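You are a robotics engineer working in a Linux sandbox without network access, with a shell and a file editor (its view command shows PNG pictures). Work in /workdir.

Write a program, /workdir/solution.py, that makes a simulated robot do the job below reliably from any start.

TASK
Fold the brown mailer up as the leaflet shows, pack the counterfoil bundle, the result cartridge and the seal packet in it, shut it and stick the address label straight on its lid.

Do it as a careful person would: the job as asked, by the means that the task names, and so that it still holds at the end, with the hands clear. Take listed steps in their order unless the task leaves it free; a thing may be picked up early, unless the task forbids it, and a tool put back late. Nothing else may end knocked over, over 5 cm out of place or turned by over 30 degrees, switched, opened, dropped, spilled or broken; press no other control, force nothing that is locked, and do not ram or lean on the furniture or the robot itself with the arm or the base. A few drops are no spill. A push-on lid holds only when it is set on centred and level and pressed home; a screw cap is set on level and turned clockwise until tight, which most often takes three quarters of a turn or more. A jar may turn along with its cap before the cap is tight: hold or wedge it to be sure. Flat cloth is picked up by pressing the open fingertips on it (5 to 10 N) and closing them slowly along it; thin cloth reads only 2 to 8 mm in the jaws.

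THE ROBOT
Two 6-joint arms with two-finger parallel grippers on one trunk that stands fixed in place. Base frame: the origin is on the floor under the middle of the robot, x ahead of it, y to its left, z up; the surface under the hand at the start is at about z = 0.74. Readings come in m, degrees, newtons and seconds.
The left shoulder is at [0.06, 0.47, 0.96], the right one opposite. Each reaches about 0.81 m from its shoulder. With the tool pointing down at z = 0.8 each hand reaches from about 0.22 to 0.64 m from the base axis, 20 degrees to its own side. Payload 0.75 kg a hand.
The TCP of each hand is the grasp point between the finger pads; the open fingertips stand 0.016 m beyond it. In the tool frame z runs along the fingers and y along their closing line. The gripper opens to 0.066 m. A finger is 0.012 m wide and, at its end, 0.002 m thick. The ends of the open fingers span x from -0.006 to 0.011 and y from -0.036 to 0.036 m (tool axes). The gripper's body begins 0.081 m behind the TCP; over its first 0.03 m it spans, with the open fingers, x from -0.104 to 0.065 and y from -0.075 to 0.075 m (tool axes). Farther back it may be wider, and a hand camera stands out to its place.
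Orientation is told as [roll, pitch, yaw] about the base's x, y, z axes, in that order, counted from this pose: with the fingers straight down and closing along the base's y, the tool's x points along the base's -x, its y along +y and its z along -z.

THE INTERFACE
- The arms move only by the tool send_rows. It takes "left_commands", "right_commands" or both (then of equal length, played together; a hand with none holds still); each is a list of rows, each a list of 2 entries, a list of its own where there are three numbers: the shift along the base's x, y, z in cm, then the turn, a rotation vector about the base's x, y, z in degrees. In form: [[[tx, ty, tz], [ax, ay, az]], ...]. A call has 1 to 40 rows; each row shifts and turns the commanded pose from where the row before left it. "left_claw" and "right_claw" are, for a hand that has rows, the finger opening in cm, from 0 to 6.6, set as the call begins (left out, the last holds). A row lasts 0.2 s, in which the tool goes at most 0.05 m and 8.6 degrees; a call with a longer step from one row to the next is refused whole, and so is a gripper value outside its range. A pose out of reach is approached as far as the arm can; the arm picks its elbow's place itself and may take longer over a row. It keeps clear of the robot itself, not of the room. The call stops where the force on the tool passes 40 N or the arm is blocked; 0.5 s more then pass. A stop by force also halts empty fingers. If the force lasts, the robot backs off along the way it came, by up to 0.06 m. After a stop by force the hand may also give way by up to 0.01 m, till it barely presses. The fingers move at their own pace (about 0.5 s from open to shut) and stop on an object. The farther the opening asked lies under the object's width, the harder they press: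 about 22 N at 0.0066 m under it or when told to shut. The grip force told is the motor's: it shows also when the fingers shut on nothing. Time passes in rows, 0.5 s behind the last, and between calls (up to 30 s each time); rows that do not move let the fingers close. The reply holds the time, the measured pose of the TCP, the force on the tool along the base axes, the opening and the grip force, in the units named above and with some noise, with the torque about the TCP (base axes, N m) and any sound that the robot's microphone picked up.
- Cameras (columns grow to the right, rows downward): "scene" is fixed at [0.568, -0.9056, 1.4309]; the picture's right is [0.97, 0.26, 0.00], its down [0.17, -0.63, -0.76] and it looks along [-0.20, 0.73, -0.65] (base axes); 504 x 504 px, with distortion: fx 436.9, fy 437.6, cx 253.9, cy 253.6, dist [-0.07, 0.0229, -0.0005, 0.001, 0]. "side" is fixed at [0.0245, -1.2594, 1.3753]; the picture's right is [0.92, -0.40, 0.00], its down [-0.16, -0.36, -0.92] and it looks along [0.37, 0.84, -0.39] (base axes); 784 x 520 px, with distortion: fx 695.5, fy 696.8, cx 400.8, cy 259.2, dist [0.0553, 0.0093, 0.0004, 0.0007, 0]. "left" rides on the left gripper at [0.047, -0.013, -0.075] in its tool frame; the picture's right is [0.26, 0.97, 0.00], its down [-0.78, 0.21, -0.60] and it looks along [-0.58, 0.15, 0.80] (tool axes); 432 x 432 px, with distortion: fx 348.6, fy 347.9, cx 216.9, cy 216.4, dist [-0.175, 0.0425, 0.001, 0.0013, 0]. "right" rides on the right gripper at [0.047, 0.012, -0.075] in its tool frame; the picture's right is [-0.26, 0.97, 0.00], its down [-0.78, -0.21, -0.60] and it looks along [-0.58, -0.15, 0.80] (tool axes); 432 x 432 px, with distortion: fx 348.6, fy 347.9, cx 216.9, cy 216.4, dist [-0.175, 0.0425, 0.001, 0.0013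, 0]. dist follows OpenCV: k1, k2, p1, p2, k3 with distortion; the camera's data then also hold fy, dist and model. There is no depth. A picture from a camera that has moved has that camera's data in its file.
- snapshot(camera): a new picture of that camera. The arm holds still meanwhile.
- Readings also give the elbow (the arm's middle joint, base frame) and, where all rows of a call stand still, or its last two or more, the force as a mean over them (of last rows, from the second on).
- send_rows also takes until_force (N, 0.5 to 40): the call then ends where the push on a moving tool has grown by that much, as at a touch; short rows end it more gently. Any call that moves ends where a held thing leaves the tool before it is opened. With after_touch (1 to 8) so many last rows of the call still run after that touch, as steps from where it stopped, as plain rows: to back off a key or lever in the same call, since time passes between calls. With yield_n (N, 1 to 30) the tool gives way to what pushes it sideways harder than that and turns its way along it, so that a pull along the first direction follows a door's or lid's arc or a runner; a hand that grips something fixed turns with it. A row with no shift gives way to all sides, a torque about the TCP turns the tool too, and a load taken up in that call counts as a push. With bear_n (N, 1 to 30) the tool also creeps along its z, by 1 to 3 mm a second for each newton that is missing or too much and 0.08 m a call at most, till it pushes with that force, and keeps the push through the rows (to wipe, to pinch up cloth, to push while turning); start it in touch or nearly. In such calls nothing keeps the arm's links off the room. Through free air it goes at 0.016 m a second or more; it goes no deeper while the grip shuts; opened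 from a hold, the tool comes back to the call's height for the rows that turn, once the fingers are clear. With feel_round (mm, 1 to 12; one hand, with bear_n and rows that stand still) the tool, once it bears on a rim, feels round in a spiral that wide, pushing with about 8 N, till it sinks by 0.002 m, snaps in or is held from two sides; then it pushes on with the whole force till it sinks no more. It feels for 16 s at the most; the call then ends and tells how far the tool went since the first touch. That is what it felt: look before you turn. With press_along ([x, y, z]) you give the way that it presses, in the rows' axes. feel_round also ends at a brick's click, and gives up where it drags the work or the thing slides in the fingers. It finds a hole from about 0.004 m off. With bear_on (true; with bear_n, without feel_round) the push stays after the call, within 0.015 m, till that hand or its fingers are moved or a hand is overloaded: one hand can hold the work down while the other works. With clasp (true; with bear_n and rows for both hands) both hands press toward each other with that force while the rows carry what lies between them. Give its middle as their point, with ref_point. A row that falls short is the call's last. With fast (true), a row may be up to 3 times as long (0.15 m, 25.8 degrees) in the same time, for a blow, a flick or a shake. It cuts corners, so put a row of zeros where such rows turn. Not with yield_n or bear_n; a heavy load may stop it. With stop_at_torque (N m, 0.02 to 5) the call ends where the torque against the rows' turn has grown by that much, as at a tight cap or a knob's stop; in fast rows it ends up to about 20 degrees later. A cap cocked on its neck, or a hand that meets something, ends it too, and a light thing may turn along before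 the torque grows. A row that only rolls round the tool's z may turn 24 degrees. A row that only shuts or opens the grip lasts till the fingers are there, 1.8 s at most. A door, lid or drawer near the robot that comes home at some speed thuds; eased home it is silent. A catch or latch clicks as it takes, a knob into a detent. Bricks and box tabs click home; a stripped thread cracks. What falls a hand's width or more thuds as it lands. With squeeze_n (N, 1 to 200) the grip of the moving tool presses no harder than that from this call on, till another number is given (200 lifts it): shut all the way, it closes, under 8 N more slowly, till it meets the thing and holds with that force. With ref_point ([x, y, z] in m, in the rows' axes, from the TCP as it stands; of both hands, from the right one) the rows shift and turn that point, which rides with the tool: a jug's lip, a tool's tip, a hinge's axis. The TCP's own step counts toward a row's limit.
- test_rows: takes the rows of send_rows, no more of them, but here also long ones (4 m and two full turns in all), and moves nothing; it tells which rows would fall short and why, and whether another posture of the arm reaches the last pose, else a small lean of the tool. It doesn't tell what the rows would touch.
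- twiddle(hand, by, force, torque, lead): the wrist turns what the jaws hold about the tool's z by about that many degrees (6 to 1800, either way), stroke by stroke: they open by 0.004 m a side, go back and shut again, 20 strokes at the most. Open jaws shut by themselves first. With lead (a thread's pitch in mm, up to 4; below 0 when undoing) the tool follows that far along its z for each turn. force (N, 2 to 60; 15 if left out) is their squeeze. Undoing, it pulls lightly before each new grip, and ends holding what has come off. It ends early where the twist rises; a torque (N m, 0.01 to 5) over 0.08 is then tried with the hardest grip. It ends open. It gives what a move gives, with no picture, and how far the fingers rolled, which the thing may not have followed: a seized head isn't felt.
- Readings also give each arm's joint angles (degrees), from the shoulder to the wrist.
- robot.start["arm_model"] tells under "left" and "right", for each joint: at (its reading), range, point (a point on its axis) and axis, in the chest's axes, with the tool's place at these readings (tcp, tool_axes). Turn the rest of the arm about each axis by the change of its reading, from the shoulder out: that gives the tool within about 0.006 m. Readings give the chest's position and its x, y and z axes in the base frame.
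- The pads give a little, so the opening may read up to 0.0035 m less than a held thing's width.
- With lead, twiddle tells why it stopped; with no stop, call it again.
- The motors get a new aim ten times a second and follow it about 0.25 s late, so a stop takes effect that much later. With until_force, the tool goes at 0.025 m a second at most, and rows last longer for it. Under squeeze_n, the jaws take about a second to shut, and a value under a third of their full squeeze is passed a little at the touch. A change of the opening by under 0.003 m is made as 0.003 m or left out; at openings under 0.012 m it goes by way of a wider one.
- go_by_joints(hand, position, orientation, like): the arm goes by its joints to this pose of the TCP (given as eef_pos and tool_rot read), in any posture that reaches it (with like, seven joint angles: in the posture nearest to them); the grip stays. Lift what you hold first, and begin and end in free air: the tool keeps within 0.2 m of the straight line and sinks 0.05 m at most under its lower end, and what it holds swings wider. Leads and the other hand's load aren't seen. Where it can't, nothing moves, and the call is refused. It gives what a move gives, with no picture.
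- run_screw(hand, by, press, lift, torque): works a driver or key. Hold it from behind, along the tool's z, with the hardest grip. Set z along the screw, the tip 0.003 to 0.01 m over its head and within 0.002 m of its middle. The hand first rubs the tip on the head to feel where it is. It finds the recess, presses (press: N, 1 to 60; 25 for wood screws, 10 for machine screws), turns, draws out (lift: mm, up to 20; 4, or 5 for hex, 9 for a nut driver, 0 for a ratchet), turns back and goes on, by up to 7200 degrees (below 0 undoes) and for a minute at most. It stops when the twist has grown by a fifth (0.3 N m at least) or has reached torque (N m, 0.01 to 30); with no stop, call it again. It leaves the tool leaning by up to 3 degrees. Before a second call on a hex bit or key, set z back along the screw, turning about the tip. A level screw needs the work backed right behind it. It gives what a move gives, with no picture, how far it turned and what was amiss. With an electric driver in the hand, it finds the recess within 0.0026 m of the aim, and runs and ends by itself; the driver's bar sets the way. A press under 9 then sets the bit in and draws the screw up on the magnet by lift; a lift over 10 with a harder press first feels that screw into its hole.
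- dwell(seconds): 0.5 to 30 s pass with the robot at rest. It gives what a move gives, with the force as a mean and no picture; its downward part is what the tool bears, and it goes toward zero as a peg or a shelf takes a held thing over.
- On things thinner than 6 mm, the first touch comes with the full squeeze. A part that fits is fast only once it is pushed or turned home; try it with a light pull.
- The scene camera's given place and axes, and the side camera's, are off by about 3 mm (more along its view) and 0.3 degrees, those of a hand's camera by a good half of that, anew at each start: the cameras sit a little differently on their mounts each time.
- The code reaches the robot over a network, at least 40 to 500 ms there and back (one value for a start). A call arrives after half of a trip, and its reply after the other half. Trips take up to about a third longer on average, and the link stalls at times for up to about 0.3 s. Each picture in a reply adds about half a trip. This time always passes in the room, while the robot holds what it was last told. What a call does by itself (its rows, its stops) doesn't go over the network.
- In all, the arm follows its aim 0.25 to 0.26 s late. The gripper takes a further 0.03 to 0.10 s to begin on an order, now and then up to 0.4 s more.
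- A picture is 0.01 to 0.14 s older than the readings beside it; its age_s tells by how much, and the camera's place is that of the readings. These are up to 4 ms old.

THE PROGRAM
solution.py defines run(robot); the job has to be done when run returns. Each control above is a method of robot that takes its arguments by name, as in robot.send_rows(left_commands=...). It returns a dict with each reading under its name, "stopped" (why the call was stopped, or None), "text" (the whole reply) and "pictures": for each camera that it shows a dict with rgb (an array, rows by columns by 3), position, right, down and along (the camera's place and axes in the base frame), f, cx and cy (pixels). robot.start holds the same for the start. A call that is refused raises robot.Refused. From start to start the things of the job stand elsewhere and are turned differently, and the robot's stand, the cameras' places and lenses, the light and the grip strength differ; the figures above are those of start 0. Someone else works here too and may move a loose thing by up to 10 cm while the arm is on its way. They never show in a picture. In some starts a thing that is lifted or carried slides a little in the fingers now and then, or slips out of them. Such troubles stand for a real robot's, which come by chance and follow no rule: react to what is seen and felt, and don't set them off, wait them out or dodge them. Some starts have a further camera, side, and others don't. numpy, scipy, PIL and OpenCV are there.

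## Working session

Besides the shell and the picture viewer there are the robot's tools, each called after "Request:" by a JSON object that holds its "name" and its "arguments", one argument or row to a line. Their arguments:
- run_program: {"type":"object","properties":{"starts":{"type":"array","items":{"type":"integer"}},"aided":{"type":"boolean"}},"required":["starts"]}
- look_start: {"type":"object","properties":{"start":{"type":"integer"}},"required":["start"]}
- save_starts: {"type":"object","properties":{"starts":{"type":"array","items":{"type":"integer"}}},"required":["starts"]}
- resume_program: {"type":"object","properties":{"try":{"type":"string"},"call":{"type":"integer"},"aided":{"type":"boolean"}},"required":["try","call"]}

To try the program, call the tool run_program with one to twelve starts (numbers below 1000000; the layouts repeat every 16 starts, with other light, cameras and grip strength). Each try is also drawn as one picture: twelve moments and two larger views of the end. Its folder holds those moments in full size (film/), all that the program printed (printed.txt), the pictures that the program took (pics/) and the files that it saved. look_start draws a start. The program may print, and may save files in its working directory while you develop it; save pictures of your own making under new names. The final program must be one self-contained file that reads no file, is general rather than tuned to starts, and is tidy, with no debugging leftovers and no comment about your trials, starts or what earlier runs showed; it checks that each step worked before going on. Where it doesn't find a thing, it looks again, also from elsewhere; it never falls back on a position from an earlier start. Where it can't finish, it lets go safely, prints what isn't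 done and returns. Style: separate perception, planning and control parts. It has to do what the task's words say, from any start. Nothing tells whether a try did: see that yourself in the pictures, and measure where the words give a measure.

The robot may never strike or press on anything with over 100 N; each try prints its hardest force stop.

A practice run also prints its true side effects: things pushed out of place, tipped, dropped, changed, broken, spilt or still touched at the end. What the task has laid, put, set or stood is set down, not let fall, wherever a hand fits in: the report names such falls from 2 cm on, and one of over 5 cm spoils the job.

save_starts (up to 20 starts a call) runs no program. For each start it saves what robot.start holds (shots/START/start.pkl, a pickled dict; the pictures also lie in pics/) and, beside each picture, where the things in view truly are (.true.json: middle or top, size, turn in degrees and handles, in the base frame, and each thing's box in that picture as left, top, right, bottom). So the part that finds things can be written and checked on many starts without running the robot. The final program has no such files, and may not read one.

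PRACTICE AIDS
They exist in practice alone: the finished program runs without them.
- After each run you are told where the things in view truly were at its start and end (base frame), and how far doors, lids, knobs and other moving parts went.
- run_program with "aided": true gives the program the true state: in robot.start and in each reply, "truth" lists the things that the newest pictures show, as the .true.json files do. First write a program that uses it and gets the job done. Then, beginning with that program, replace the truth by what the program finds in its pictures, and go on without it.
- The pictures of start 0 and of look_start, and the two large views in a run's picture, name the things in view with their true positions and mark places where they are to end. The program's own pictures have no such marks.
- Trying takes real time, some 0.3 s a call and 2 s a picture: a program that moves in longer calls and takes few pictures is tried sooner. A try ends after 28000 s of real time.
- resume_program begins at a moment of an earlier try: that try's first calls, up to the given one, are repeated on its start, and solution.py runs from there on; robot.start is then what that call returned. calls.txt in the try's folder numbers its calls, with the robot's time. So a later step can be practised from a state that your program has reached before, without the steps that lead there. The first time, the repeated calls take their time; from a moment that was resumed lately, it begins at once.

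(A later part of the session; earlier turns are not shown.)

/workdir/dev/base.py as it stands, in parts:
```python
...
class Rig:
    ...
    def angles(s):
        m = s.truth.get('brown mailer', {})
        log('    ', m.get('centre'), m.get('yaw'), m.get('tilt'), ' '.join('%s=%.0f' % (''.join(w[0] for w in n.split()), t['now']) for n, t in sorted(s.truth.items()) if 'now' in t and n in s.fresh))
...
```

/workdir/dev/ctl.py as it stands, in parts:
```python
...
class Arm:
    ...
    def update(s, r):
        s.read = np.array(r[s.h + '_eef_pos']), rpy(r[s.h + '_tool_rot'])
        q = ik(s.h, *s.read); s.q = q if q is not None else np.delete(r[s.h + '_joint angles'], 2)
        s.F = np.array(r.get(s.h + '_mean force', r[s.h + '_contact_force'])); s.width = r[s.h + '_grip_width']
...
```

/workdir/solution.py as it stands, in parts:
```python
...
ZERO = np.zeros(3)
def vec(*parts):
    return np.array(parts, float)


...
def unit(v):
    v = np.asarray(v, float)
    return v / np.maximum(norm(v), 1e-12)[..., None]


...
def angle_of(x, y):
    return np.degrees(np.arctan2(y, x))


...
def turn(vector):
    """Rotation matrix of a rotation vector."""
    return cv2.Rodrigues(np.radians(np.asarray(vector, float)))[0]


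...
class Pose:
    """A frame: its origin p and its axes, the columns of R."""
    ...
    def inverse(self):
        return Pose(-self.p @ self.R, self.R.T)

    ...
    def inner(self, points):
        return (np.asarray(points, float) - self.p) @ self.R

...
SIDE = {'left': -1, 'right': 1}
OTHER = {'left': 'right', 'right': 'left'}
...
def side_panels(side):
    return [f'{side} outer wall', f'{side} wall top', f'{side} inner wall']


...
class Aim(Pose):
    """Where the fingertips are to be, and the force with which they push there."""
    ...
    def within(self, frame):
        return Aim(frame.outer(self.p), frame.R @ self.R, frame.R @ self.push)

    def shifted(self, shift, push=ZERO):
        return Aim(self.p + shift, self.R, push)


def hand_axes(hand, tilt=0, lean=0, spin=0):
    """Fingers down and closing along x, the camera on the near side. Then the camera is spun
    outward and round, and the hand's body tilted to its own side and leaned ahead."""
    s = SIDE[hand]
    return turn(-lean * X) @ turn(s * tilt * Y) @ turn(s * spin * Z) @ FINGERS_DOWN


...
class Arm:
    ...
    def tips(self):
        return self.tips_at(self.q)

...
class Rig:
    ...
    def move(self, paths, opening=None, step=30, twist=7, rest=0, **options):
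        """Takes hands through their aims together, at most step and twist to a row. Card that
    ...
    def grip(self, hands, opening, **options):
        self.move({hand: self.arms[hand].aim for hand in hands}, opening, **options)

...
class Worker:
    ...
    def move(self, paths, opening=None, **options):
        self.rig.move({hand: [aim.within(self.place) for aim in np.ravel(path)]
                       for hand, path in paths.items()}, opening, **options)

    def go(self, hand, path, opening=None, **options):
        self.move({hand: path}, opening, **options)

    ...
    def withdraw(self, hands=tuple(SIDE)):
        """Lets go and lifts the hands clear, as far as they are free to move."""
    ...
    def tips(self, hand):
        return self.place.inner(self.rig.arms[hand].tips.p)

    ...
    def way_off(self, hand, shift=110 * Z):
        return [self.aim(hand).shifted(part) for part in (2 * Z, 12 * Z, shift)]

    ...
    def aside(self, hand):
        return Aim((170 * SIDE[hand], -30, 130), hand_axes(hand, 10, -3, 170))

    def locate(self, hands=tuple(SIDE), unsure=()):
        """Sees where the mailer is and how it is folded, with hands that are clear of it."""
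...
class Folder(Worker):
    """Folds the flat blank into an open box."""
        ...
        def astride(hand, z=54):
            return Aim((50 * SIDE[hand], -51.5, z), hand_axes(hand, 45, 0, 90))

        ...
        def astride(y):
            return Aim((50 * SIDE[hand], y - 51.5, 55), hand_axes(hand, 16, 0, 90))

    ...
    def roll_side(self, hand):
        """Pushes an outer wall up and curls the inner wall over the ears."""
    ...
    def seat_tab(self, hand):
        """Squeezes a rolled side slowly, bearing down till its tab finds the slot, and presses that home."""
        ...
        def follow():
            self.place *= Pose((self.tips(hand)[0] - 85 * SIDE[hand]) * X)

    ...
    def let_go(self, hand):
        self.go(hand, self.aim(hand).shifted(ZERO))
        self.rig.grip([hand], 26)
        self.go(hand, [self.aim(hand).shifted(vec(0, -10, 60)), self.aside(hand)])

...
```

```bash
cd /workdir && for s in 24 29; do echo "#### $s"; W=175 ./st 078_start$s fold_back | grep -v raise_back | head -48; done
```

```text
#### 24
== fold_back at call 266
270  SEE ag0.90 err -0.6,-0.1,-0.5 
287  SEE ag0.88 err -2.0,-0.8,0.1 bw~76
290 push |L -86,32,53 e0,0,6 F0,2,19 w2 | bw=78
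291 push |L -86,25,49 e0,-7,3 F0,-1,17 w2 | bw=85
292 push |L -85,24,48 e0,-8,2 F0,-1,17 w2 |
293 push |L -86,24,48 e0,-9,1 F1,-1,17 w2 | bw=87
295  SEE ag0.92 err -1.0,-0.9,0.4 bw~87
== fold_right at call 295
297 roll_side |R 81,-8,115 e3,1,-1 F4,-4,0 w16 | riw=12 row=89 rwt=9
298 roll_side |R 86,-8,92 e2,2,2 F0,-1,4 w16 | rwt=12
299 roll_side |R 80,-8,82 e3,2,1 F5,-4,4 w36 | riw=18 rwt=31
300 roll_side |R 75,-9,75 e2,2,2 F4,-3,5 w44 | rwt=46
301 roll_side |R 71,-8,61 e3,3,2 F4,-3,4 w56 | rwt=67
302 roll_side |R 68,-5,49 e3,2,1 F5,-4,3 w58 | rwt=84
303 roll_side |R 66,-8,39 e1,0,1 F3,-3,4 w53 | rwt=99
304 roll_side |R 69,-7,33 e-1,1,3 F4,-4,4 w44 | riw=31 bw=89 box=-2,373,1
305 roll_side |R 72,-7,30 e-1,1,3 F4,-4,2 w35 | lbe=90 rfe=90 riw=45
306 roll_side |R 77,-7,28 e-2,1,3 F4,-3,2 w26 | riw=58
307 seat_tab |R 76,-8,23 e-2,0,1 F5,-3,2 w29 | t99.3 d32.8
308 seat_tab |R 73,-8,13 e-2,1,3 F4,-2,3 w35 | t98.9 d33.8
309 seat_tab |R 85,-6,12 e0,5,2 F-9,8,-5 w8 | riw=111 rwt=69 bw=91 box=-6,376,1 t69.0 d6.5
310 seat_tab |R 85,-9,17 e0,2,2 F-7,5,-4 w14 | riw=108 t69.6 d9.9
311 seat_tab |R 84,-11,12 e0,0,-1 F-2,0,6 w11 | t69.4 d8.0
312 seat_tab |R 84,-12,9 e0,-1,-4 F-4,2,6 w11 | riw=110 t69.3 d7.9
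313 seat_tab |R 85,-12,8 e1,-1,-5 F-4,2,10 w9 | t69.4 d6.4
314 seat_tab |R 85,-12,8 e1,-1,-5 F-4,2,8 w9 | t69.7 d6.5
315 seat_tab |R 85,-12,8 e1,-1,-5 F-2,1,10 w9 | t69.8 d6.5
316 seat_tab |R 85,-12,8 e1,-1,-5 F-5,3,10 w9 | t69.9 d6.5
317 seat_tab |R 85,-12,8 e1,-1,-5 F-4,1,11 w8 | t70.0 d6.5
318 seat_tab |R 85,-12,8 e1,-1,-5 F-6,2,10 w8 | t70.0 d6.5
319 seat_tab |R 87,-14,5 e2,-3,-2 F0,-2,2 w16 | t69.4 d8.4
320 seat_tab |R 83,-19,85 e-1,0,1 F-7,5,-2 w19 | riw=62 rlw=-2 row=57 rwt=54 box=-4,376,1 t53.9 d65.0
321 seat_tab |R 82,-21,83 e-1,-3,-1 F5,-3,0 w0 | row=52 t53.9 d65.0
322 seat_tab |R 82,-21,69 e0,-2,1 F1,-1,21 w0 | rwt=56 t55.8 d63.4
323 seat_tab |R 170,-27,130 e1,1,0 F-5,5,-1 w0 | t55.8 d63.4
325  SEE ag0.95 err -1.9,-1.4,0.5 bw~91 row~48 rwt~59 riw~52
326 roll_side |R 139,-33,68 e2,-1,0 F0,1,3 w66 | rfe=88 row=50
327 roll_side |R 74,-19,56 e11,5,-5 F14,-6,4 w66 | lbe=92 riw=68 row=81 rwt=46 box=-8,376,0
328 roll_side |R 70,-11,47 e2,0,-1 F4,-5,0 w58 | riw=66 rwt=48 box=-9,378,0
329 roll_side |R 69,-11,39 e1,1,0 F5,-3,2 w52 | riw=74 rwt=52
330 roll_side |R 72,-10,36 e-1,1,5 F6,-6,9 w43 | riw=93 row=85 rwt=41
331 roll_side |R 73,-10,35 e-3,2,7 F7,-5,12 w36 | riw=112 row=87 rwt=28 bw=91
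332 roll_side |R 75,-10,34 e-5,1,9 F5,-4,11 w30 | riw=131 row=89 rwt=16
333 seat_tab |R 79,-14,22 e-1,-2,0 F2,-2,2 w29 | riw=105 rwt=56 t56.2 d26.8
334 seat_tab |R 77,-12,10 e0,-1,0 F5,-5,2 w35 | riw=101 rwt=59 t58.9 d28.2
335 seat_tab |R 84,-11,9 e-1,1,-1 F-10,6,-1 w8 | low=27 rfe=90 riw=116 rwt=64 box=-11,379,0 t63.8 d6.4
336 seat_tab |R 86,-12,15 e1,0,0 F-1,0,-4 w14 | riw=114 t64.3 d8.4
#### 29
== fold_back at call 248
252  SEE ag0.95 err 0.5,0.5,-0.6 
269  SEE ag0.85 err -1.8,-0.1,-0.2 bw~78
271 push |L -85,31,50 e-2,0,4 F2,4,12 w2 | bw=80
273 push |L -85,28,49 e-1,-3,2 F2,3,14 w2 | bw=84
275 push |L -85,26,47 e-1,-5,1 F2,3,17 w2 | bw=86
278  SEE ag0.86 err 0.6,-0.3,0.2 bw~87 riw~5
== fold_right at call 278
280 roll_side |R 82,-9,115 e3,0,-1 F4,-4,0 w16 | riw=10 row=89 rwt=11 bw=88
282 roll_side |R 82,-9,80 e3,2,-1 F6,-5,4 w35 | riw=16 rwt=33 box=0,373,2
283 roll_side |R 78,-9,72 e4,2,-1 F6,-4,3 w45 | rwt=49
284 roll_side |R 69,-10,59 e2,2,0 F5,-3,3 w56 | rwt=70
285 roll_side |R 66,-6,49 e1,2,1 F3,-2,3 w59 | riw=13 rwt=86
286 roll_side |R 66,-7,39 e0,2,1 F5,-4,3 w50 | riw=16 rwt=99
287 roll_side |R 69,-8,33 e-1,1,2 F4,-4,3 w44 | riw=30
288 roll_side |R 73,-7,29 e-2,2,2 F4,-4,4 w35 | riw=44 box=-2,373,2
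289 roll_side |R 79,-7,27 e-1,1,2 F2,-2,2 w27 | lbe=90 riw=59
290 seat_tab |R 78,-10,23 e-1,-1,1 F3,-4,2 w30 | t98.8 d32.0
291 seat_tab |R 75,-9,10 e-2,0,0 F4,-2,3 w35 | rfe=89 t98.3 d32.2
292 seat_tab |R 85,-8,10 e-1,3,0 F-9,5,-4 w8 | riw=112 rwt=68 bw=91 box=-5,376,1 t68.4 d6.5
293 seat_tab |R 86,-10,16 e1,1,1 F-1,2,-4 w14 | riw=109 t69.2 d8.8
294 seat_tab |R 85,-12,11 e0,0,-2 F1,-2,7 w9 | rwt=70 t69.7 d6.6
295 seat_tab |R 86,-13,7 e1,-1,-6 F-1,-1,6 w9 | t70.0 d6.5
296 seat_tab |R 85,-14,6 e0,-1,-7 F-1,1,6 w9 | t70.2 d6.5
297 seat_tab |R 85,-14,6 e0,-1,-7 F-3,1,8 w9 | t70.2 d6.5
298 seat_tab |R 85,-14,6 e0,-1,-7 F-2,0,9 w9 | t70.2 d6.5
299 seat_tab |R 85,-14,6 e0,-1,-7 F-2,1,8 w9 | t70.3 d6.5
300 seat_tab |R 85,-14,6 e0,-1,-7 F-1,0,12 w8 | t70.3 d6.5
301 seat_tab |R 85,-14,6 e0,-1,-7 F-3,2,7 w9 | t70.4 d6.5
302 seat_tab |R 87,-11,3 e2,-1,-4 F-1,2,1 w16 | t69.3 d8.4
303 seat_tab |R 84,-22,82 e-1,-3,-2 F-3,2,-3 w20 | riw=107 t69.7 d10.8
304 seat_tab |R 84,-22,82 e1,-3,-2 F6,-3,1 w0 | t69.7 d10.9
305 seat_tab |R 82,-22,70 e-1,-3,2 F-4,2,19 w0 | riw=105 t70.9 d11.2
306 seat_tab |R 170,-28,131 e0,1,1 F-5,4,0 w0 | t70.9 d11.2
308  SEE ag0.89 err -0.9,-0.5,0.4 bw~91 row~80 rwt~55 riw~45
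311 roll_side |R 67,-13,46 e1,-2,-2 F4,-4,2 w58 | riw=100
312 roll_side |R 67,-14,37 e1,-2,-1 F5,-4,2 w52 | riw=89
313 roll_side |R 70,-14,30 e1,-2,-1 F5,-3,1 w44 | riw=77
314 roll_side |R 74,-13,28 e0,-1,0 F5,-3,2 w35 | riw=79 rwt=68 box=-7,377,2
315 roll_side |R 78,-12,26 e0,-1,1 F4,-3,1 w27 | riw=90
316 seat_tab |R 78,-12,23 e0,-1,1 F4,-6,2 w30 | rwt=70 t69.8 d30.8
317 seat_tab |R 76,-12,11 e0,-1,1 F5,-4,2 w35 | riw=88 t70.9 d30.7
318 seat_tab |R 85,-12,10 e0,2,0 F-9,6,-6 w8 | riw=111 box=-10,380,1 t68.9 d6.4
319 seat_tab |R 85,-14,15 e1,-1,0 F-6,4,-4 w15 | riw=107 t69.5 d10.8
320 seat_tab |R 84,-15,8 e1,-3,-5 F-4,0,5 w11 | riw=109 box=-8,378,1 t69.5 d8.6
321 seat_tab |R 85,-15,7 e2,-3,-6 F-4,0,8 w9 | t69.7 d6.5
322 seat_tab |R 85,-15,7 e2,-3,-6 F-5,2,8 w9 | t69.8 d6.6
323 seat_tab |R 85,-15,7 e2,-3,-6 F-2,1,9 w9 | t70.1 d6.6
```

```bash
cd /workdir; grep -n "t%.1f" dev/*.py st lg | cut -c1-400; for s in 072_start17 072_start18 072_start21 072_start22 072_start25 072_start26 072_start27 072_start28 078_start35 078_start31 078_start43 078_start44; do echo "#### $s"; W=200 ./st $s fold_right pack_things | grep seat_tab | sed -E 's/ seat_tab \|(.) ([^ ]+) e[^ ]+ F([^ ]+) (w[0-9]+).* (t[0-9.]+ d[0-9.]+).*/\1 \4 \5/' | awk '$4+0>=0{d=substr($4,2)+0; if(d<7.2) printf "%s %s %s %s; ",$1,$2,$3,$4}'; echo; done
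```

```text
2:Leaflet: 1 flat; 2 front+back walls up; 3 ears in; 4 outer side walls up; 5 inner walls rolled in (tabs click); 6 lid wings + tuck flap folded; 7 lid shut (wings+flap INSIDE); 8 label on lid, long side (75) across the lid depth, ~22 mm right of middle.
4:back wall y .0515-.1165; lid .1165-.2163 (+-.077); tuck .2163-.274. card ~3mm. table z=.74
dev/grip.py:7:        if int(sys.argv[2])<=n<=int(sys.argv[3]): print(n,'dt%.1f'%(r['time']-t),*['%s w%.1f f%.1f'%(h[0],1000*r[h+'_grip_width'],r[h+'_grasp_force']) for h in ('left','right')],end='; ')
#### 072_start17
259R w8 t69.5 d6.6; 261R w9 t80.3 d6.4; 292L w8 t69.7 d6.5; 296L w9 t79.9 d6.5; 297L w9 t80.3 d6.4; 
#### 072_start18
331R w8 t69.3 d6.4; 334R w9 t72.4 d6.6; 335R w9 t74.5 d6.5; 336R w9 t76.2 d6.5; 337R w9 t78.2 d6.5; 338R w9 t79.2 d6.5; 339R w9 t80.1 d6.4; 370L w8 t68.9 d6.4; 374L w9 t74.0 d6.5; 375L w9 t74.0 d6.5; 376L w9 t74.2 d6.5; 377L w9 t74.3 d6.4; 378L w9 t74.3 d6.5; 379L w9 t74.3 d6.5; 
#### 072_start21
286R w8 t69.0 d6.4; 290R w9 t70.7 d6.5; 291R w9 t72.0 d6.4; 292R w8 t72.2 d6.5; 293R w8 t72.3 d6.4; 294R w8 t72.4 d6.4; 295R w8 t72.5 d6.4; 326L w8 t68.8 d6.4; 331L w9 t72.9 d6.6; 332L w9 t73.0 d6.5; 333L w9 t73.0 d6.5; 334L w8 t73.1 d6.5; 335L w8 t73.3 d6.5; 336L w9 t73.4 d6.6; 
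#### 072_start22
296R w8 t69.5 d6.4; 298R w10 t80.9 d6.5; 329L w8 t69.6 d6.4; 331L w8 t78.1 d6.5; 332L w9 t78.8 d6.5; 333L w9 t80.2 d6.4; 334L w15 t81.2 d7.0; 
#### 072_start25
318R w8 t68.8 d6.5; 323R w9 t74.2 d6.5; 324R w9 t74.8 d6.5; 325R w9 t75.1 d6.4; 326R w8 t75.1 d6.5; 327R w9 t75.8 d6.6; 358L w8 t68.7 d6.5; 361L w9 t80.4 d6.6; 
#### 072_start26
242R w8 t69.4 d6.6; 244R w9 t80.7 d6.4; 277L w9 t71.1 d6.5; 278L w9 t80.2 d6.4; 279L w15 t81.4 d6.5; 
#### 072_start27
269R w8 t69.1 d6.5; 272R w9 t69.8 d6.6; 273R w9 t70.3 d6.5; 274R w9 t70.5 d6.5; 275R w9 t70.5 d6.5; 276R w9 t70.5 d6.5; 277R w8 t70.8 d6.4; 278R w9 t71.9 d6.5; 309L w8 t68.9 d6.5; 311L w8 t80.3 d6.4; 312L w9 t80.3 d6.6; 
#### 072_start28
271R w8 t68.8 d6.4; 273R w9 t79.4 d6.5; 274R w9 t79.9 d6.4; 275R w9 t80.0 d6.5; 306L w8 t68.8 d6.4; 309L w9 t80.4 d6.4; 
#### 078_start35
257R w8 t69.2 d6.4; 259R w9 t75.6 d6.4; 260R w9 t76.5 d6.6; 261R w9 t77.9 d6.5; 262R w9 t79.1 d6.5; 263R w9 t80.2 d6.6; 264R w15 t81.1 d6.6; 292L w8 t69.2 d6.4; 296L w9 t75.6 d6.5; 297L w9 t76.7 d6.5; 298L w9 t77.4 d6.5; 299L w9 t78.2 d6.4; 300L w9 t78.5 d6.5; 301L w9 t80.1 d6.6; 
#### 078_start31
255R w8 t68.7 d6.4; 258R w9 t69.8 d6.6; 259R w9 t70.1 d6.6; 260R w9 t70.3 d6.6; 261R w9 t70.5 d6.6; 262R w9 t70.6 d6.5; 263R w9 t70.7 d6.5; 264R w9 t71.7 d6.5; 293L w9 t69.4 d6.6; 296L w9 t73.3 d6.5; 297L w9 t75.3 d6.5; 298L w9 t77.9 d6.5; 299L w9 t79.5 d6.4; 300L w9 t80.8 d6.4; 301L w16 t81.7 d6.7; 
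#### 078_start43
258R w8 t69.5 d6.6; 262R w9 t74.6 d6.5; 263R w9 t76.1 d6.6; 264R w9 t79.4 d6.5; 265R w9 t80.1 d6.6; 294L w8 t69.1 d6.4; 298L w8 t77.3 d6.5; 299L w8 t77.3 d6.5; 300L w8 t77.3 d6.5; 301L w8 t77.4 d6.5; 302L w8 t77.5 d6.5; 303L w8 t77.6 d6.5; 
#### 078_start44
248R w8 t68.9 d6.4; 250R w9 t69.7 d6.6; 251R w9 t69.9 d6.6; 252R w9 t70.0 d6.5; 253R w9 t70.4 d6.5; 254R w9 t70.5 d6.5; 255R w9 t70.5 d6.5; 256R w9 t70.6 d6.5; 257R w9 t70.6 d6.5; 274R w8 t68.5 d6.4; 277R w9 t69.7 d6.5; 278R w9 t70.0 d6.6; 279R w9 t70.3 d6.6; 280R w9 t70.6 d6.5; 281R w9 t70.7 d6.5; 282R w9 t71.2 d6.5; 283R w9 t72.6 d6.6; 312L w8 t69.0 d6.4; 315L w9 t80.3 d6.6; 
```

```bash
cd /workdir && grep -n "creep" src/*.py; ./ed 6 <<'E'
    def creep(self, hand, way, distance):
.....
        push(-1)

    def look_round
=====
    def look_round
#####
    def raise_back(self):
=====
    def trim_back(self, change):
        """Turns the back wall a little by the held ear: on by pushing harder bit by bit, and
        back by turning the hand about the wall's hinge."""
        def push(force):
            aim = self.aim('left')
            self.go('left', aim.shifted(ZERO, aim.push - force * unit((0, .35, 1))))

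        hinge = Pose((0, 51.5, 1.5))
        if change < 0:
            self.go('left', self.aim('left').within(hinge * Pose(ZERO, turn(change * X)) * hinge.inverse()), twist=1)
            return
        start = hinge.inner(self.tips('left'))
        for _ in range(20):
            missing = change - angle_of(*hinge.inner(self.tips('left'))[1:]) + angle_of(*start[1:])
            if missing < 1.5:
                break
            push(np.clip(missing / 8, .6, 1.5))
        push(-2)

    def raise_back(self):
#####
        for unsure in (['back wall'], (), (), (), (), ()):
            self.locate(['right'], unsure)
            if abs(87 - self.angles['back wall']) < 1.7:
                return True
            self.creep('left', vec(0, -.35, -1), .8 * (87 - self.angles['back wall']))
=====
        for unsure in [['back wall']] + 7 * [[]]:
            self.locate(['right'], unsure)
            if abs(87 - self.angles['back wall']) < 1.9:
                return True
            self.trim_back(87 - self.angles['back wall'])
#####
        self.go(hand, astride(85, 15), 14)
        for squeeze in (3, 5, 7, 9, 11, 14, 18, 5):
            if not self.rig.clicked:
                self.go(hand, astride(85, 13, min(2 * squeeze, 9 + squeeze / 3)), 0, rest=3, squeeze_n=squeeze)
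        follow()
        self.go(hand, astride(85, 7), 16, squeeze_n=200)
=====
        self.go(hand, astride(85, 22), 14)
        for squeeze, force in SEATING:
            if not self.rig.clicked:
                self.go(hand, astride(85, 20, force), 0, rest=3, squeeze_n=squeeze)
        follow()
        self.go(hand, astride(85, self.tips(hand)[2] - 1), 16, squeeze_n=200)
#####
SURVEY_LOOKS =
=====
SEATING = ((3, 5), (5, 9), (7, 13), (9, 17), (11, 21), (13, 25), (15, 29), (10, 29), (6, 29))   # squeeze, push
SURVEY_LOOKS =
E
cat > dev/x13.py <<'E'
STAGES=STAGES[:7]+[end]
E
./build x4 x13; echo "run=practice(JOB,STAGES,'078_start24','fold_right')" >> solution.py
```

```text
src/6_job.py:107:    def creep(self, hand, way, distance):
src/6_job.py:414:            self.creep('left', vec(0, -.35, -1), .8 * (87 - self.angles['back wall']))
```

Request:
{"name": "resume_program", "arguments": {
  "try": "078_start24",
  "call": 295,
  "aided": true
}}

```text
start 24: the program ran to its end; ended at 816 s after 88 calls; force stops 1, the hardest at 40 N; side effects: none; picture: runs/079_start24/film.png
truly, at the start (base frame, m): brown mailer middle [0.336, -0.104, 0.741], turned -92.0 degrees; counterfoil bundle middle [0.583, 0.135, 0.748], turned 47.0 degrees; brown mailer inside top [0.34, -0.104, 0.743], turned -92.0 degrees; result cartridge middle [0.342, 0.187, 0.748], turned -136.0 degrees; seal packet middle [0.476, 0.134, 0.748], turned 42.0 degrees; address label middle [0.341, -0.48, 0.815], turned -67.0 degrees; brown mailer right back ear middle [0.414, -0.215, 0.741], turned to 0.0 degrees (shut 90.0, open 0.0); brown mailer left inner wall middle [0.344, 0.088, 0.741], turned to -0.0 degrees (shut 90.0, open 0.0); brown mailer right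 wall top middle [0.329, -0.261, 0.741], turned to -0.0 degrees (shut 90.0, open 0.0); brown mailer left wall top middle [0.343, 0.053, 0.741], turned to -0.0 degrees (shut 90.0, open 0.0); brown mailer right outer wall middle [0.331, -0.225, 0.741], turned to -0.0 degrees (shut 90.0, open 0.0); brown mailer right inner wall middle [0.328, -0.296, 0.741], turned to -0.0 degrees (shut 90.0, open 0.0); brown mailer left outer wall middle [0.341, 0.017, 0.741], turned to -0.0 degrees (shut 90.0, open 0.0); brown mailer right lid wing middle [0.498, -0.212, 0.741], turned to 0.0 degrees (shut 90.0, open 0.0); brown mailer left front ear middle [0.258, 0.007, 0.741], turned to -0.0 degrees (shut 90.0, open 0.0); brown mailer left back ear middle [0.423, 0.0, 0.741], turned to 0.0 degrees (shut 90.0, open 0.0)
truly, at the end (base frame, m): brown mailer middle [0.377, 0.003, 0.741], turned -91.0 degrees; counterfoil bundle middle [0.638, 0.18, 0.748], turned -14.0 degrees; brown mailer inside top [0.381, 0.003, 0.743], turned -91.0 degrees; result cartridge middle [0.276, 0.249, 0.748], turned -104.0 degrees; seal packet middle [0.525, 0.211, 0.748], turned 165.0 degrees; address label middle [0.341, -0.48, 0.815], turned -67.0 degrees; brown mailer left lid wing middle [0.432, 0.103, 0.856], turned to 0.0 degrees (shut 90.0, open 0.0); brown mailer right lid wing middle [0.428, -0.099, 0.856], turned to -1.3 degrees (shut 90.0, open 0.0); brown mailer left wall top middle [0.379, 0.089, 0.806], turned to 94.3 degrees (shut 90.0, open 0.0); brown mailer right wall top middle [0.375, -0.082, 0.807], turned to 82.3 degrees (shut 90.0, open 0.0); brown mailer left front ear middle [0.35, 0.089, 0.773], turned to 89.4 degrees (shut 90.0, open 0.0); brown mailer left outer wall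 middle [0.379, 0.092, 0.774], turned to 89.6 degrees (shut 90.0, open 0.0); brown mailer right front ear middle [0.346, -0.081, 0.773], turned to 89.4 degrees (shut 90.0, open 0.0); brown mailer right outer wall middle [0.375, -0.085, 0.774], turned to 89.6 degrees (shut 90.0, open 0.0); brown mailer left inner wall middle [0.379, 0.085, 0.774], turned to 85.0 degrees (shut 90.0, open 0.0); brown mailer right inner wall middle [0.375, -0.078, 0.776], turned to 97.0 degrees (shut 90.0, open 0.0)
truly, parts that move: brown mailer right back ear turns from 90 (shut) to 0 (open) degrees: 0 at the start, 0 to 172 on the way, 89.5 at the end; brown mailer left inner wall turns from 90 (shut) to 0 (open) degrees: -0 at the start, -0 to 110.9 on the way, 85 at the end; brown mailer right wall top turns from 90 (shut) to 0 (open) degrees: -0 at the start, -0.2 to 99.6 on the way, 82.3 at the end; brown mailer left wall top turns from 90 (shut) to 0 (open) degrees: -0 at the start, -0.4 to 99.5 on the way, 94.3 at the end; brown mailer right outer wall turns from 90 (shut) to 0 (open) degrees: -0 at the start, -0 to 90.4 on the way, 89.6 at the end; brown mailer right inner wall turns from 90 (shut) to 0 (open) degrees: -0 at the start, -0 to 111.1 on the way, 97 at the end; brown mailer left outer wall turns from 90 (shut) to 0 (open) degrees: -0 at the start, -0 to 90.4 on the way, 89.6 at the end; brown mailer right lid wing turns from 90 (shut) to 0 (open) degrees: 0 at the start, -1.3 to 0.1 on the way, -1.3 at the end
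```

```bash
cd /workdir && W=200 ./lg 079 295 400 a | grep "seat_tab\|!!\|EXC\|SEE" | sed -E 's/\|L [^|]*\|R/|R/' | cut -c1-130 | head -70
```

```text
307 seat_tab |R 76,-8,23 e-2,0,1 F4,-3,2 w30 | top=99.2 d=32.2 w=29.6
308 seat_tab |R 73,-8,13 e-2,1,3 F4,-3,3 w35 | top=98.8 d=33.4 w=34.6
309 seat_tab |R 85,-6,13 e0,5,3 F-7,6,0 w8 | riw=111 rwt=69 bw=91 box=-6,376,1 top=69.0 d=6.4 w=8.0
310 seat_tab |R 84,-10,23 e0,1,1 F-6,4,-4 w14 | riw=107 LID=90 top=69.6 d=10.4 w=14.4
311 seat_tab |R 84,-9,21 e0,1,1 F-1,1,8 w11 | riw=109 top=69.5 d=8.6 w=10.6
312 seat_tab |R 85,-11,16 e0,-1,-4 F-3,1,7 w11 | top=69.5 d=8.3 w=10.6
313 seat_tab |R 85,-11,16 e1,-1,-4 F-2,1,13 w9 | top=69.7 d=6.5 w=8.7
314 seat_tab |R 85,-11,16 e1,-1,-4 F-3,2,15 w9 | top=70.2 d=6.5 w=8.7
315 seat_tab |R 85,-11,15 e1,-1,-5 F-5,4,16 w9 | rwt=71 top=70.9 d=6.5 w=8.7
316 seat_tab |R 85,-11,13 e1,-1,-7 F-7,4,17 w9 | riw=107 rwt=74 top=73.5 d=6.5 w=8.7
317 seat_tab |R 85,-12,12 e1,-2,-8 F-8,5,19 w8 | riw=105 top=74.9 d=6.5 w=8.4
318 seat_tab |R 84,-12,12 e1,-2,-8 F-7,5,18 w8 | rwt=76 box=-4,375,1 top=75.7 d=6.6 w=8.4
319 seat_tab |R 84,-12,12 e1,-2,-8 F-7,6,19 w8 | top=76.7 d=6.5 w=8.4
320 seat_tab |R 89,-17,4 e4,-7,-7 F1,0,2 w17 | riw=100 rwt=80 top=80.2 d=6.6 w=16.7
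   !! ['heard: click', 'stopped in row 2 (right hand): the force on the tool passed its limit at 40 N (the readings are from after
   !! Stopped ('stopped in row 2 (right hand): the force on the tool passed its limit at 40 N (the readings are from after the sto
331  SEE ag0.92 err -2.0,-0.5,0.8 fw~89 bw~90 lfe~89 lbe~93 low~30 rfe~89 rbe~92 row~77 rwt~53 riw~45
339 seat_tab |R 78,-12,21 e0,-1,-1 F6,-4,1 w30 | top=80.3 d=7.7 w=30.0
340 seat_tab |R 76,-11,10 e2,0,0 F5,-3,2 w35 | top=80.3 d=7.7 w=35.0
341 seat_tab |R 85,-9,10 e1,3,0 F-11,7,-1 w8 | box=-8,379,-1 top=80.2 d=6.4 w=8.4
342 seat_tab |R 86,-11,23 e1,1,1 F-7,4,-4 w14 | top=80.2 d=7.8 w=14.1
343 seat_tab |R 86,-11,23 e0,1,1 F-6,5,-3 w14 | top=80.2 d=7.8 w=14.4
344 seat_tab |R 84,-21,85 e-3,-1,1 F-6,4,-2 w20 | top=80.2 d=7.8 w=20.1
345 seat_tab |R 84,-22,85 e-1,-2,1 F5,-3,1 w0 | top=80.2 d=7.8 w=0.0
346 seat_tab |R 85,-22,69 e0,-2,1 F1,-1,18 w0 | riw=98 top=80.9 d=7.7 w=0.0
347 seat_tab |R 172,-27,129 e0,2,-1 F-5,5,-2 w0 | top=80.9 d=7.7 w=0.0
349  SEE ag0.84 err -0.7,0.9,0.5 fw~88 row~90 rwt~94 riw~86
357  SEE ag0.89 err 2.3,-0.4,0.1 
   !! ['stopped in row 1 (left hand): the held thing left the tool; the commanded pose is now the measured one']
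370 seat_tab |L -76,-13,22 e0,0,0 F-4,-4,3 w27 | liw=60 top=98.1 d=31.0 w=27.4
371 seat_tab |L -72,-14,8 e1,-1,-2 F-4,-4,3 w35 | liw=58 top=98.1 d=33.1 w=35.3
372 seat_tab |L -85,-14,7 e-1,0,-3 F8,5,-4 w8 | liw=111 lwt=69 bw=89 box=-1,383,-2 top=69.2 d=6.4 w=8.0
373 seat_tab |L -84,-12,19 e-1,-1,-3 F5,4,-4 w14 | liw=108 box=-3,380,-2 top=69.8 d=9.7 w=14.1
374 seat_tab |L -85,-12,17 e-2,-1,-3 F1,0,8 w9 | liw=99 lwt=81 top=81.1 d=6.6 w=9.1
   !! ['heard: click']
375 seat_tab |L -87,-12,11 e-2,-1,-5 F2,1,1 w16 | top=81.1 d=7.7 w=16.0
376 seat_tab |L -84,-22,80 e0,-3,-4 F3,2,-3 w20 | top=81.1 d=7.7 w=20.1
377 seat_tab |L -83,-22,80 e0,-3,-4 F-4,-5,2 w0 | top=81.1 d=7.7 w=0.0
378 seat_tab |L -82,-22,67 e2,-3,-1 F2,1,22 w0 | liw=85 lwt=94 top=94.3 d=7.8 w=0.0
379 seat_tab |L -170,-31,126 e-1,2,-4 F5,5,-1 w0 | top=94.3 d=7.8 w=0.0
```

```bash
cd /workdir && ./ed 6 <<'E'
        self.go(hand, astride(85, 22), 14)
        for squeeze, force in SEATING:
.....
        self.go(hand, self.way_off(hand, vec(0, -10, 40)) + [self.aside(hand)])
=====
        holder = self.aim(OTHER[hand])
        self.go(OTHER[hand], holder.shifted(ZERO, 7 * unit(holder.push)))
        self.go(hand, astride(85, 22), 14)
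        for squeeze, force in SEATING:
            if not self.rig.clicked:
                self.go(hand, astride(85, 20, force), 0, rest=3, squeeze_n=squeeze)
        follow()
        self.go(hand, astride(85, self.tips(hand)[2], 3), rest=1)
        self.rig.grip([hand], 16, squeeze_n=200)
        self.go(hand, [astride(85, 60), astride(85, 84).shifted(-8 * Y)], 20)
        self.press_top(hand)

    def press_top(self, hand):
        def over(z, force=0):
            return Aim((SIDE[hand] * 83.5, -18, z), hand_axes(hand, 0, -3, 180), -force * Z)

        self.go(hand, over(84), 0)
        self.go(hand, [over(74), over(69, 3), over(68, 11)], step=2.5, rest=3)
        self.go(hand, self.way_off(hand, vec(0, -10, 40)) + [self.aside(hand)])
#####
            except Stopped:
                self.rig.move({OTHER[hand]: hold})
                self.withdraw([hand])
            self.locate([hand], side_panels(hand))
=====
            except Stopped:
                self.withdraw([hand])
            self.rig.move({OTHER[hand]: hold})
            self.locate([hand], side_panels(hand))
#####
        for _ in range(4):
            try:
                self.roll_side(hand)
                self.seat_tab(hand)
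                if self.rig.clicked:
                    self.angles.update(zip(side_panels(hand), (90, 94, 85.5)))
                    self.locked.update(side_panels(hand), [f'{hand} front ear', f'{hand} back ear'])
                    return
            except Stopped:
                self.withdraw([hand])
=====
        for _ in range(4):
            try:
                self.roll_side(hand)
                self.seat_tab(hand)
            except Stopped:
                self.withdraw([hand])
            if self.rig.clicked:
                self.angles.update(zip(side_panels(hand), (90, 94, 85.5)))
                self.locked.update(side_panels(hand), [f'{hand} front ear', f'{hand} back ear'])
                return
E
./ed 9 <<'E'
        self.let_go('right')
=====
        self.let_go('right')
        self.locate()
        self.press_top('right')
E
./build x4 x13; echo "run=practice(JOB,STAGES,'078_start24','fold_right')" >> solution.py
```

```text
(no output)
```

Request:
{"name": "resume_program", "arguments": {
  "try": "078_start24",
  "call": 295,
  "aided": true
}}

```text
start 24: the program ran to its end; ended at 792 s after 72 calls; force stops 0; side effects: none; picture: runs/080_start24/film.png
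truly, at the start (base frame, m): brown mailer middle [0.336, -0.104, 0.741], turned -92.0 degrees; counterfoil bundle middle [0.583, 0.135, 0.748], turned 47.0 degrees; brown mailer inside top [0.34, -0.104, 0.743], turned -92.0 degrees; result cartridge middle [0.342, 0.187, 0.748], turned -136.0 degrees; seal packet middle [0.476, 0.134, 0.748], turned 42.0 degrees; address label middle [0.341, -0.48, 0.815], turned -67.0 degrees; brown mailer right back ear middle [0.414, -0.215, 0.741], turned to 0.0 degrees (shut 90.0, open 0.0); brown mailer left inner wall middle [0.344, 0.088, 0.741], turned to -0.0 degrees (shut 90.0, open 0.0); brown mailer right wall top middle [0.329, -0.261, 0.741], turned to -0.0 degrees (shut 90.0, open 0.0); brown mailer left wall top middle [0.343, 0.053, 0.741], turned to -0.0 degrees (shut 90.0, open 0.0); brown mailer right outer wall middle [0.331, -0.225, 0.741], turned to -0.0 degrees (shut 90.0, open 0.0); brown mailer right inner wall middle [0.328, -0.296, 0.741], turned to -0.0 degrees (shut 90.0, open 0.0); brown mailer left outer wall middle [0.341, 0.017, 0.741], turned to -0.0 degrees (shut 90.0, open 0.0); brown mailer right lid wing middle [0.498, -0.212, 0.741], turned to 0.0 degrees (shut 90.0, open 0.0); brown mailer left front ear middle [0.258, 0.007, 0.741], turned to -0.0 degrees (shut 90.0, open 0.0); brown mailer left back ear middle [0.423, 0.0, 0.741], turned to 0.0 degrees (shut 90.0, open 0.0)
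truly, at the end (base frame, m): brown mailer middle [0.382, -0.002, 0.741], turned -87.0 degrees; counterfoil bundle middle [0.638, 0.18, 0.748], turned -14.0 degrees; brown mailer inside top [0.386, -0.002, 0.743], turned -87.0 degrees; result cartridge middle [0.276, 0.249, 0.748], turned -104.0 degrees; seal packet middle [0.525, 0.211, 0.748], turned 165.0 degrees; address label middle [0.341, -0.48, 0.815], turned -67.0 degrees; brown mailer right lid wing middle [0.44, -0.1, 0.856], turned to -0.9 degrees (shut 90.0, open 0.0); brown mailer right wall top middle [0.386, -0.087, 0.806], turned to 93.3 degrees (shut 90.0, open 0.0); brown mailer right front ear middle [0.357, -0.089, 0.773], turned to 89.4 degrees (shut 90.0, open 0.0); brown mailer right outer wall middle [0.387, -0.091, 0.774], turned to 89.6 degrees (shut 90.0, open 0.0); brown mailer right inner wall middle [0.386, -0.084, 0.774], turned to 86.0 degrees (shut 90.0, open 0.0); brown mailer right back ear middle [0.415, -0.086, 0.773], turned to 89.4 degrees (shut 90.0, open 0.0); brown mailer left lid wing middle [0.431, 0.101, 0.856], turned to 0.0 degrees (shut 90.0, open 0.0); brown mailer lid middle [0.435, 0.0, 0.856], turned to -0.9 degrees (shut 90.0, open 0.0); brown mailer left wall top middle [0.378, 0.083, 0.806], turned to 91.5 degrees (shut 90.0, open 0.0); brown mailer tuck flap middle [0.437, 0.0, 0.935], turned to -0.0 degrees (shut 90.0, open 0.0)
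truly, parts that move: brown mailer right back ear turns from 90 (shut) to 0 (open) degrees: 0 at the start, 0 to 90.1 on the way, 89.4 at the end; brown mailer left inner wall turns from 90 (shut) to 0 (open) degrees: -0 at the start, -0 to 111.1 on the way, 87.9 at the end; brown mailer right wall top turns from 90 (shut) to 0 (open) degrees: -0 at the start, -0 to 99.6 on the way, 93.3 at the end; brown mailer left wall top turns from 90 (shut) to 0 (open) degrees: -0 at the start, -0 to 99.6 on the way, 91.5 at the end; brown mailer right outer wall turns from 90 (shut) to 0 (open) degrees: -0 at the start, -0 to 90.4 on the way, 89.6 at the end; brown mailer right inner wall turns from 90 (shut) to 0 (open) degrees: -0 at the start, -0 to 111.2 on the way, 86 at the end; brown mailer left outer wall turns from 90 (shut) to 0 (open) degrees: -0 at the start, -0 to 90.4 on the way, 89.6 at the end; brown mailer right lid wing turns from 90 (shut) to 0 (open) degrees: 0 at the start, -0.9 to 0.1 on the way, -0.9 at the end
```

```bash
cd /workdir && W=200 ./lg 080 295 400 a | grep "seat_tab\|press_top\|!!\|EXC\|SEE" | cut -c1-130 | sed 's/ d=.*//' | head -70
```

```text
307 seat_tab |R 76,-8,23 e-2,0,1 F4,-4,2 w30 | top=99.2
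308 seat_tab |R 74,-8,13 e-2,0,3 F4,-3,3 w35 | top=98.9
309 seat_tab |R 84,-7,13 e0,5,3 F-7,6,0 w8 | riw=111 rwt=69 bw=91 LID=90 box=-5,376,2 top=68.9
310 seat_tab |L -85,20,45 e-3,-7,-1 F0,0,1 w2 | box=-5,378,1 top=1.2
311 seat_tab |R 83,-11,23 e0,2,1 F-5,4,-4 w14 | riw=106 top=69.9
312 seat_tab |R 84,-10,20 e0,2,0 F-2,1,7 w12 | top=69.7
313 seat_tab |R 83,-11,17 e0,0,-3 F-4,2,8 w12 | box=-3,377,1 top=69.7
314 seat_tab |R 83,-12,14 e2,-2,-6 F-3,4,9 w12 | top=69.7
315 seat_tab |R 85,-14,9 e4,-4,-11 F-1,0,9 w9 | riw=109 rwt=71 box=-1,375,1 top=70.9
316 seat_tab |R 84,-14,8 e5,-4,-12 F-4,4,12 w9 | riw=105 rwt=75 top=74.9
317 seat_tab |R 84,-14,8 e5,-4,-12 F-5,4,15 w9 | riw=100 rwt=81 top=80.8
   !! ['heard: click']
318 seat_tab |R 84,-14,7 e0,-4,-1 F-2,-1,11 w9 | top=81.5
319 seat_tab |R 87,-14,4 e2,-3,-4 F-2,0,2 w16 | riw=98 top=81.8
320 seat_tab |R 84,-23,85 e-1,0,1 F-6,4,-3 w20 | lbe=88 box=-1,378,2 top=82.3
321 press_top |R 83,-25,83 e0,-2,-1 F5,-4,0 w0 | 
322 press_top |R 82,-27,69 e-2,-3,1 F-2,2,20 w0 | riw=85 rwt=94
323 press_top |R 170,-36,130 e1,2,0 F-5,4,-1 w0 | 
325  SEE ag0.86 err -1.6,1.1,-0.0 fw~88 bw~91 lfe~89 lbe~93 low~30 rfe~89 rbe~92 row~90 rwt~94 riw~86
333  SEE ag0.88 err 3.2,-0.7,-0.1 bw~89
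345 seat_tab |L -76,-13,25 e1,-1,3 F-4,-3,3 w29 | liw=56 top=99.1
346 seat_tab |L -73,-12,10 e1,-1,0 F-4,-3,3 w35 | top=98.7
347 seat_tab |L -85,-11,10 e-2,3,0 F7,6,-5 w8 | liw=111 lwt=69 box=3,385,3 top=69.0
348 seat_tab |R 84,22,46 e6,7,-2 F1,0,9 w8 | top=94.2
349 seat_tab |L -85,-13,24 e0,1,2 F8,5,-4 w14 | liw=107 top=69.7
350 seat_tab |L -85,-14,17 e-2,-1,-3 F0,0,6 w9 | liw=102 lwt=79 box=1,384,3 top=78.8
351 seat_tab |L -85,-14,16 e-2,-1,-4 F5,3,12 w9 | liw=100 lwt=81 top=80.6
   !! ['heard: click']
352 seat_tab |L -85,-14,16 e0,0,0 F5,1,12 w9 | top=80.6
353 seat_tab |L -88,-15,13 e-2,-2,-3 F2,1,3 w16 | top=80.9
354 seat_tab |L -86,-21,86 e0,0,2 F6,4,-3 w20 | liw=98 top=81.5
355 press_top |L -83,-21,84 e0,0,0 F-5,-4,1 w0 | 
356 press_top |L -84,-23,68 e-1,-1,0 F0,1,16 w0 | liw=88 lwt=91
357 press_top |L -170,-33,132 e0,0,2 F5,5,-1 w0 | 
363  SEE ag0.80 err -0.7,0.6,-0.0 fw~89 low~90 lwt~94 liw~86
364 press_top |R 84,-18,84 e2,-1,0 F6,-4,0 w0 | 
365 press_top |R 83,-19,69 e1,-1,1 F2,-1,20 w0 | 
366 press_top |R 168,-29,131 e-2,0,1 F-4,4,-1 w0 | 
```

```bash
cd /workdir; ./ed 9 <<'E'
        self.let_go('right')
        self.locate()
        self.press_top('right')
=====
        self.let_go('right')
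E
./ed 6 <<'E'
SEATING = ((3, 5), (5, 9), (7, 13), (9, 17), (11, 21), (13, 25), (15, 29), (10, 29), (6, 29))   # squeeze, push
=====
SEATING = (     # the squeeze on a rolled side, and the push down on it
    (3, 4), (5, 7), (7, 10), (9, 14), (11, 19), (13, 24), (15, 29), (10, 29), (6, 29))
#####
        self.go(hand, astride(85, 22), 14)
=====
        self.go(hand, astride(85, 25), 14)
#####
astride(85, 20, force), 0
=====
astride(85, 23, force), 0
#####
        self.go(hand, [astride(85, 60), astride(85, 84).shifted(-8 * Y)], 20)
        self.press_top(hand)

    def press_top(self, hand):
=====
        self.go(hand, [astride(85, 60), astride(85, 84).shifted(-8 * Y)], 20)

    def press_home(self, hand):
#####
                self.seat_tab(hand)
=====
                self.seat_tab(hand)
                self.press_home(hand)
#####
till its tab finds the slot, and presses that home."""
=====
till its tab finds the slot."""
E
cat > dev/x14.py <<'E'
_trim=Folder.trim_back; N={}
def trim_back(job,c):
    N['t']=N.get('t',0)+1
    _trim(job,c)
    if N['t']==1: job.locate(['right'],['back wall']); _trim(job,6)
Folder.trim_back=trim_back
E
./build x4 x13 x14; echo "run=practice(JOB,STAGES,'078_start30','fold_back')" >> solution.py
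```

```text
(no output)
```

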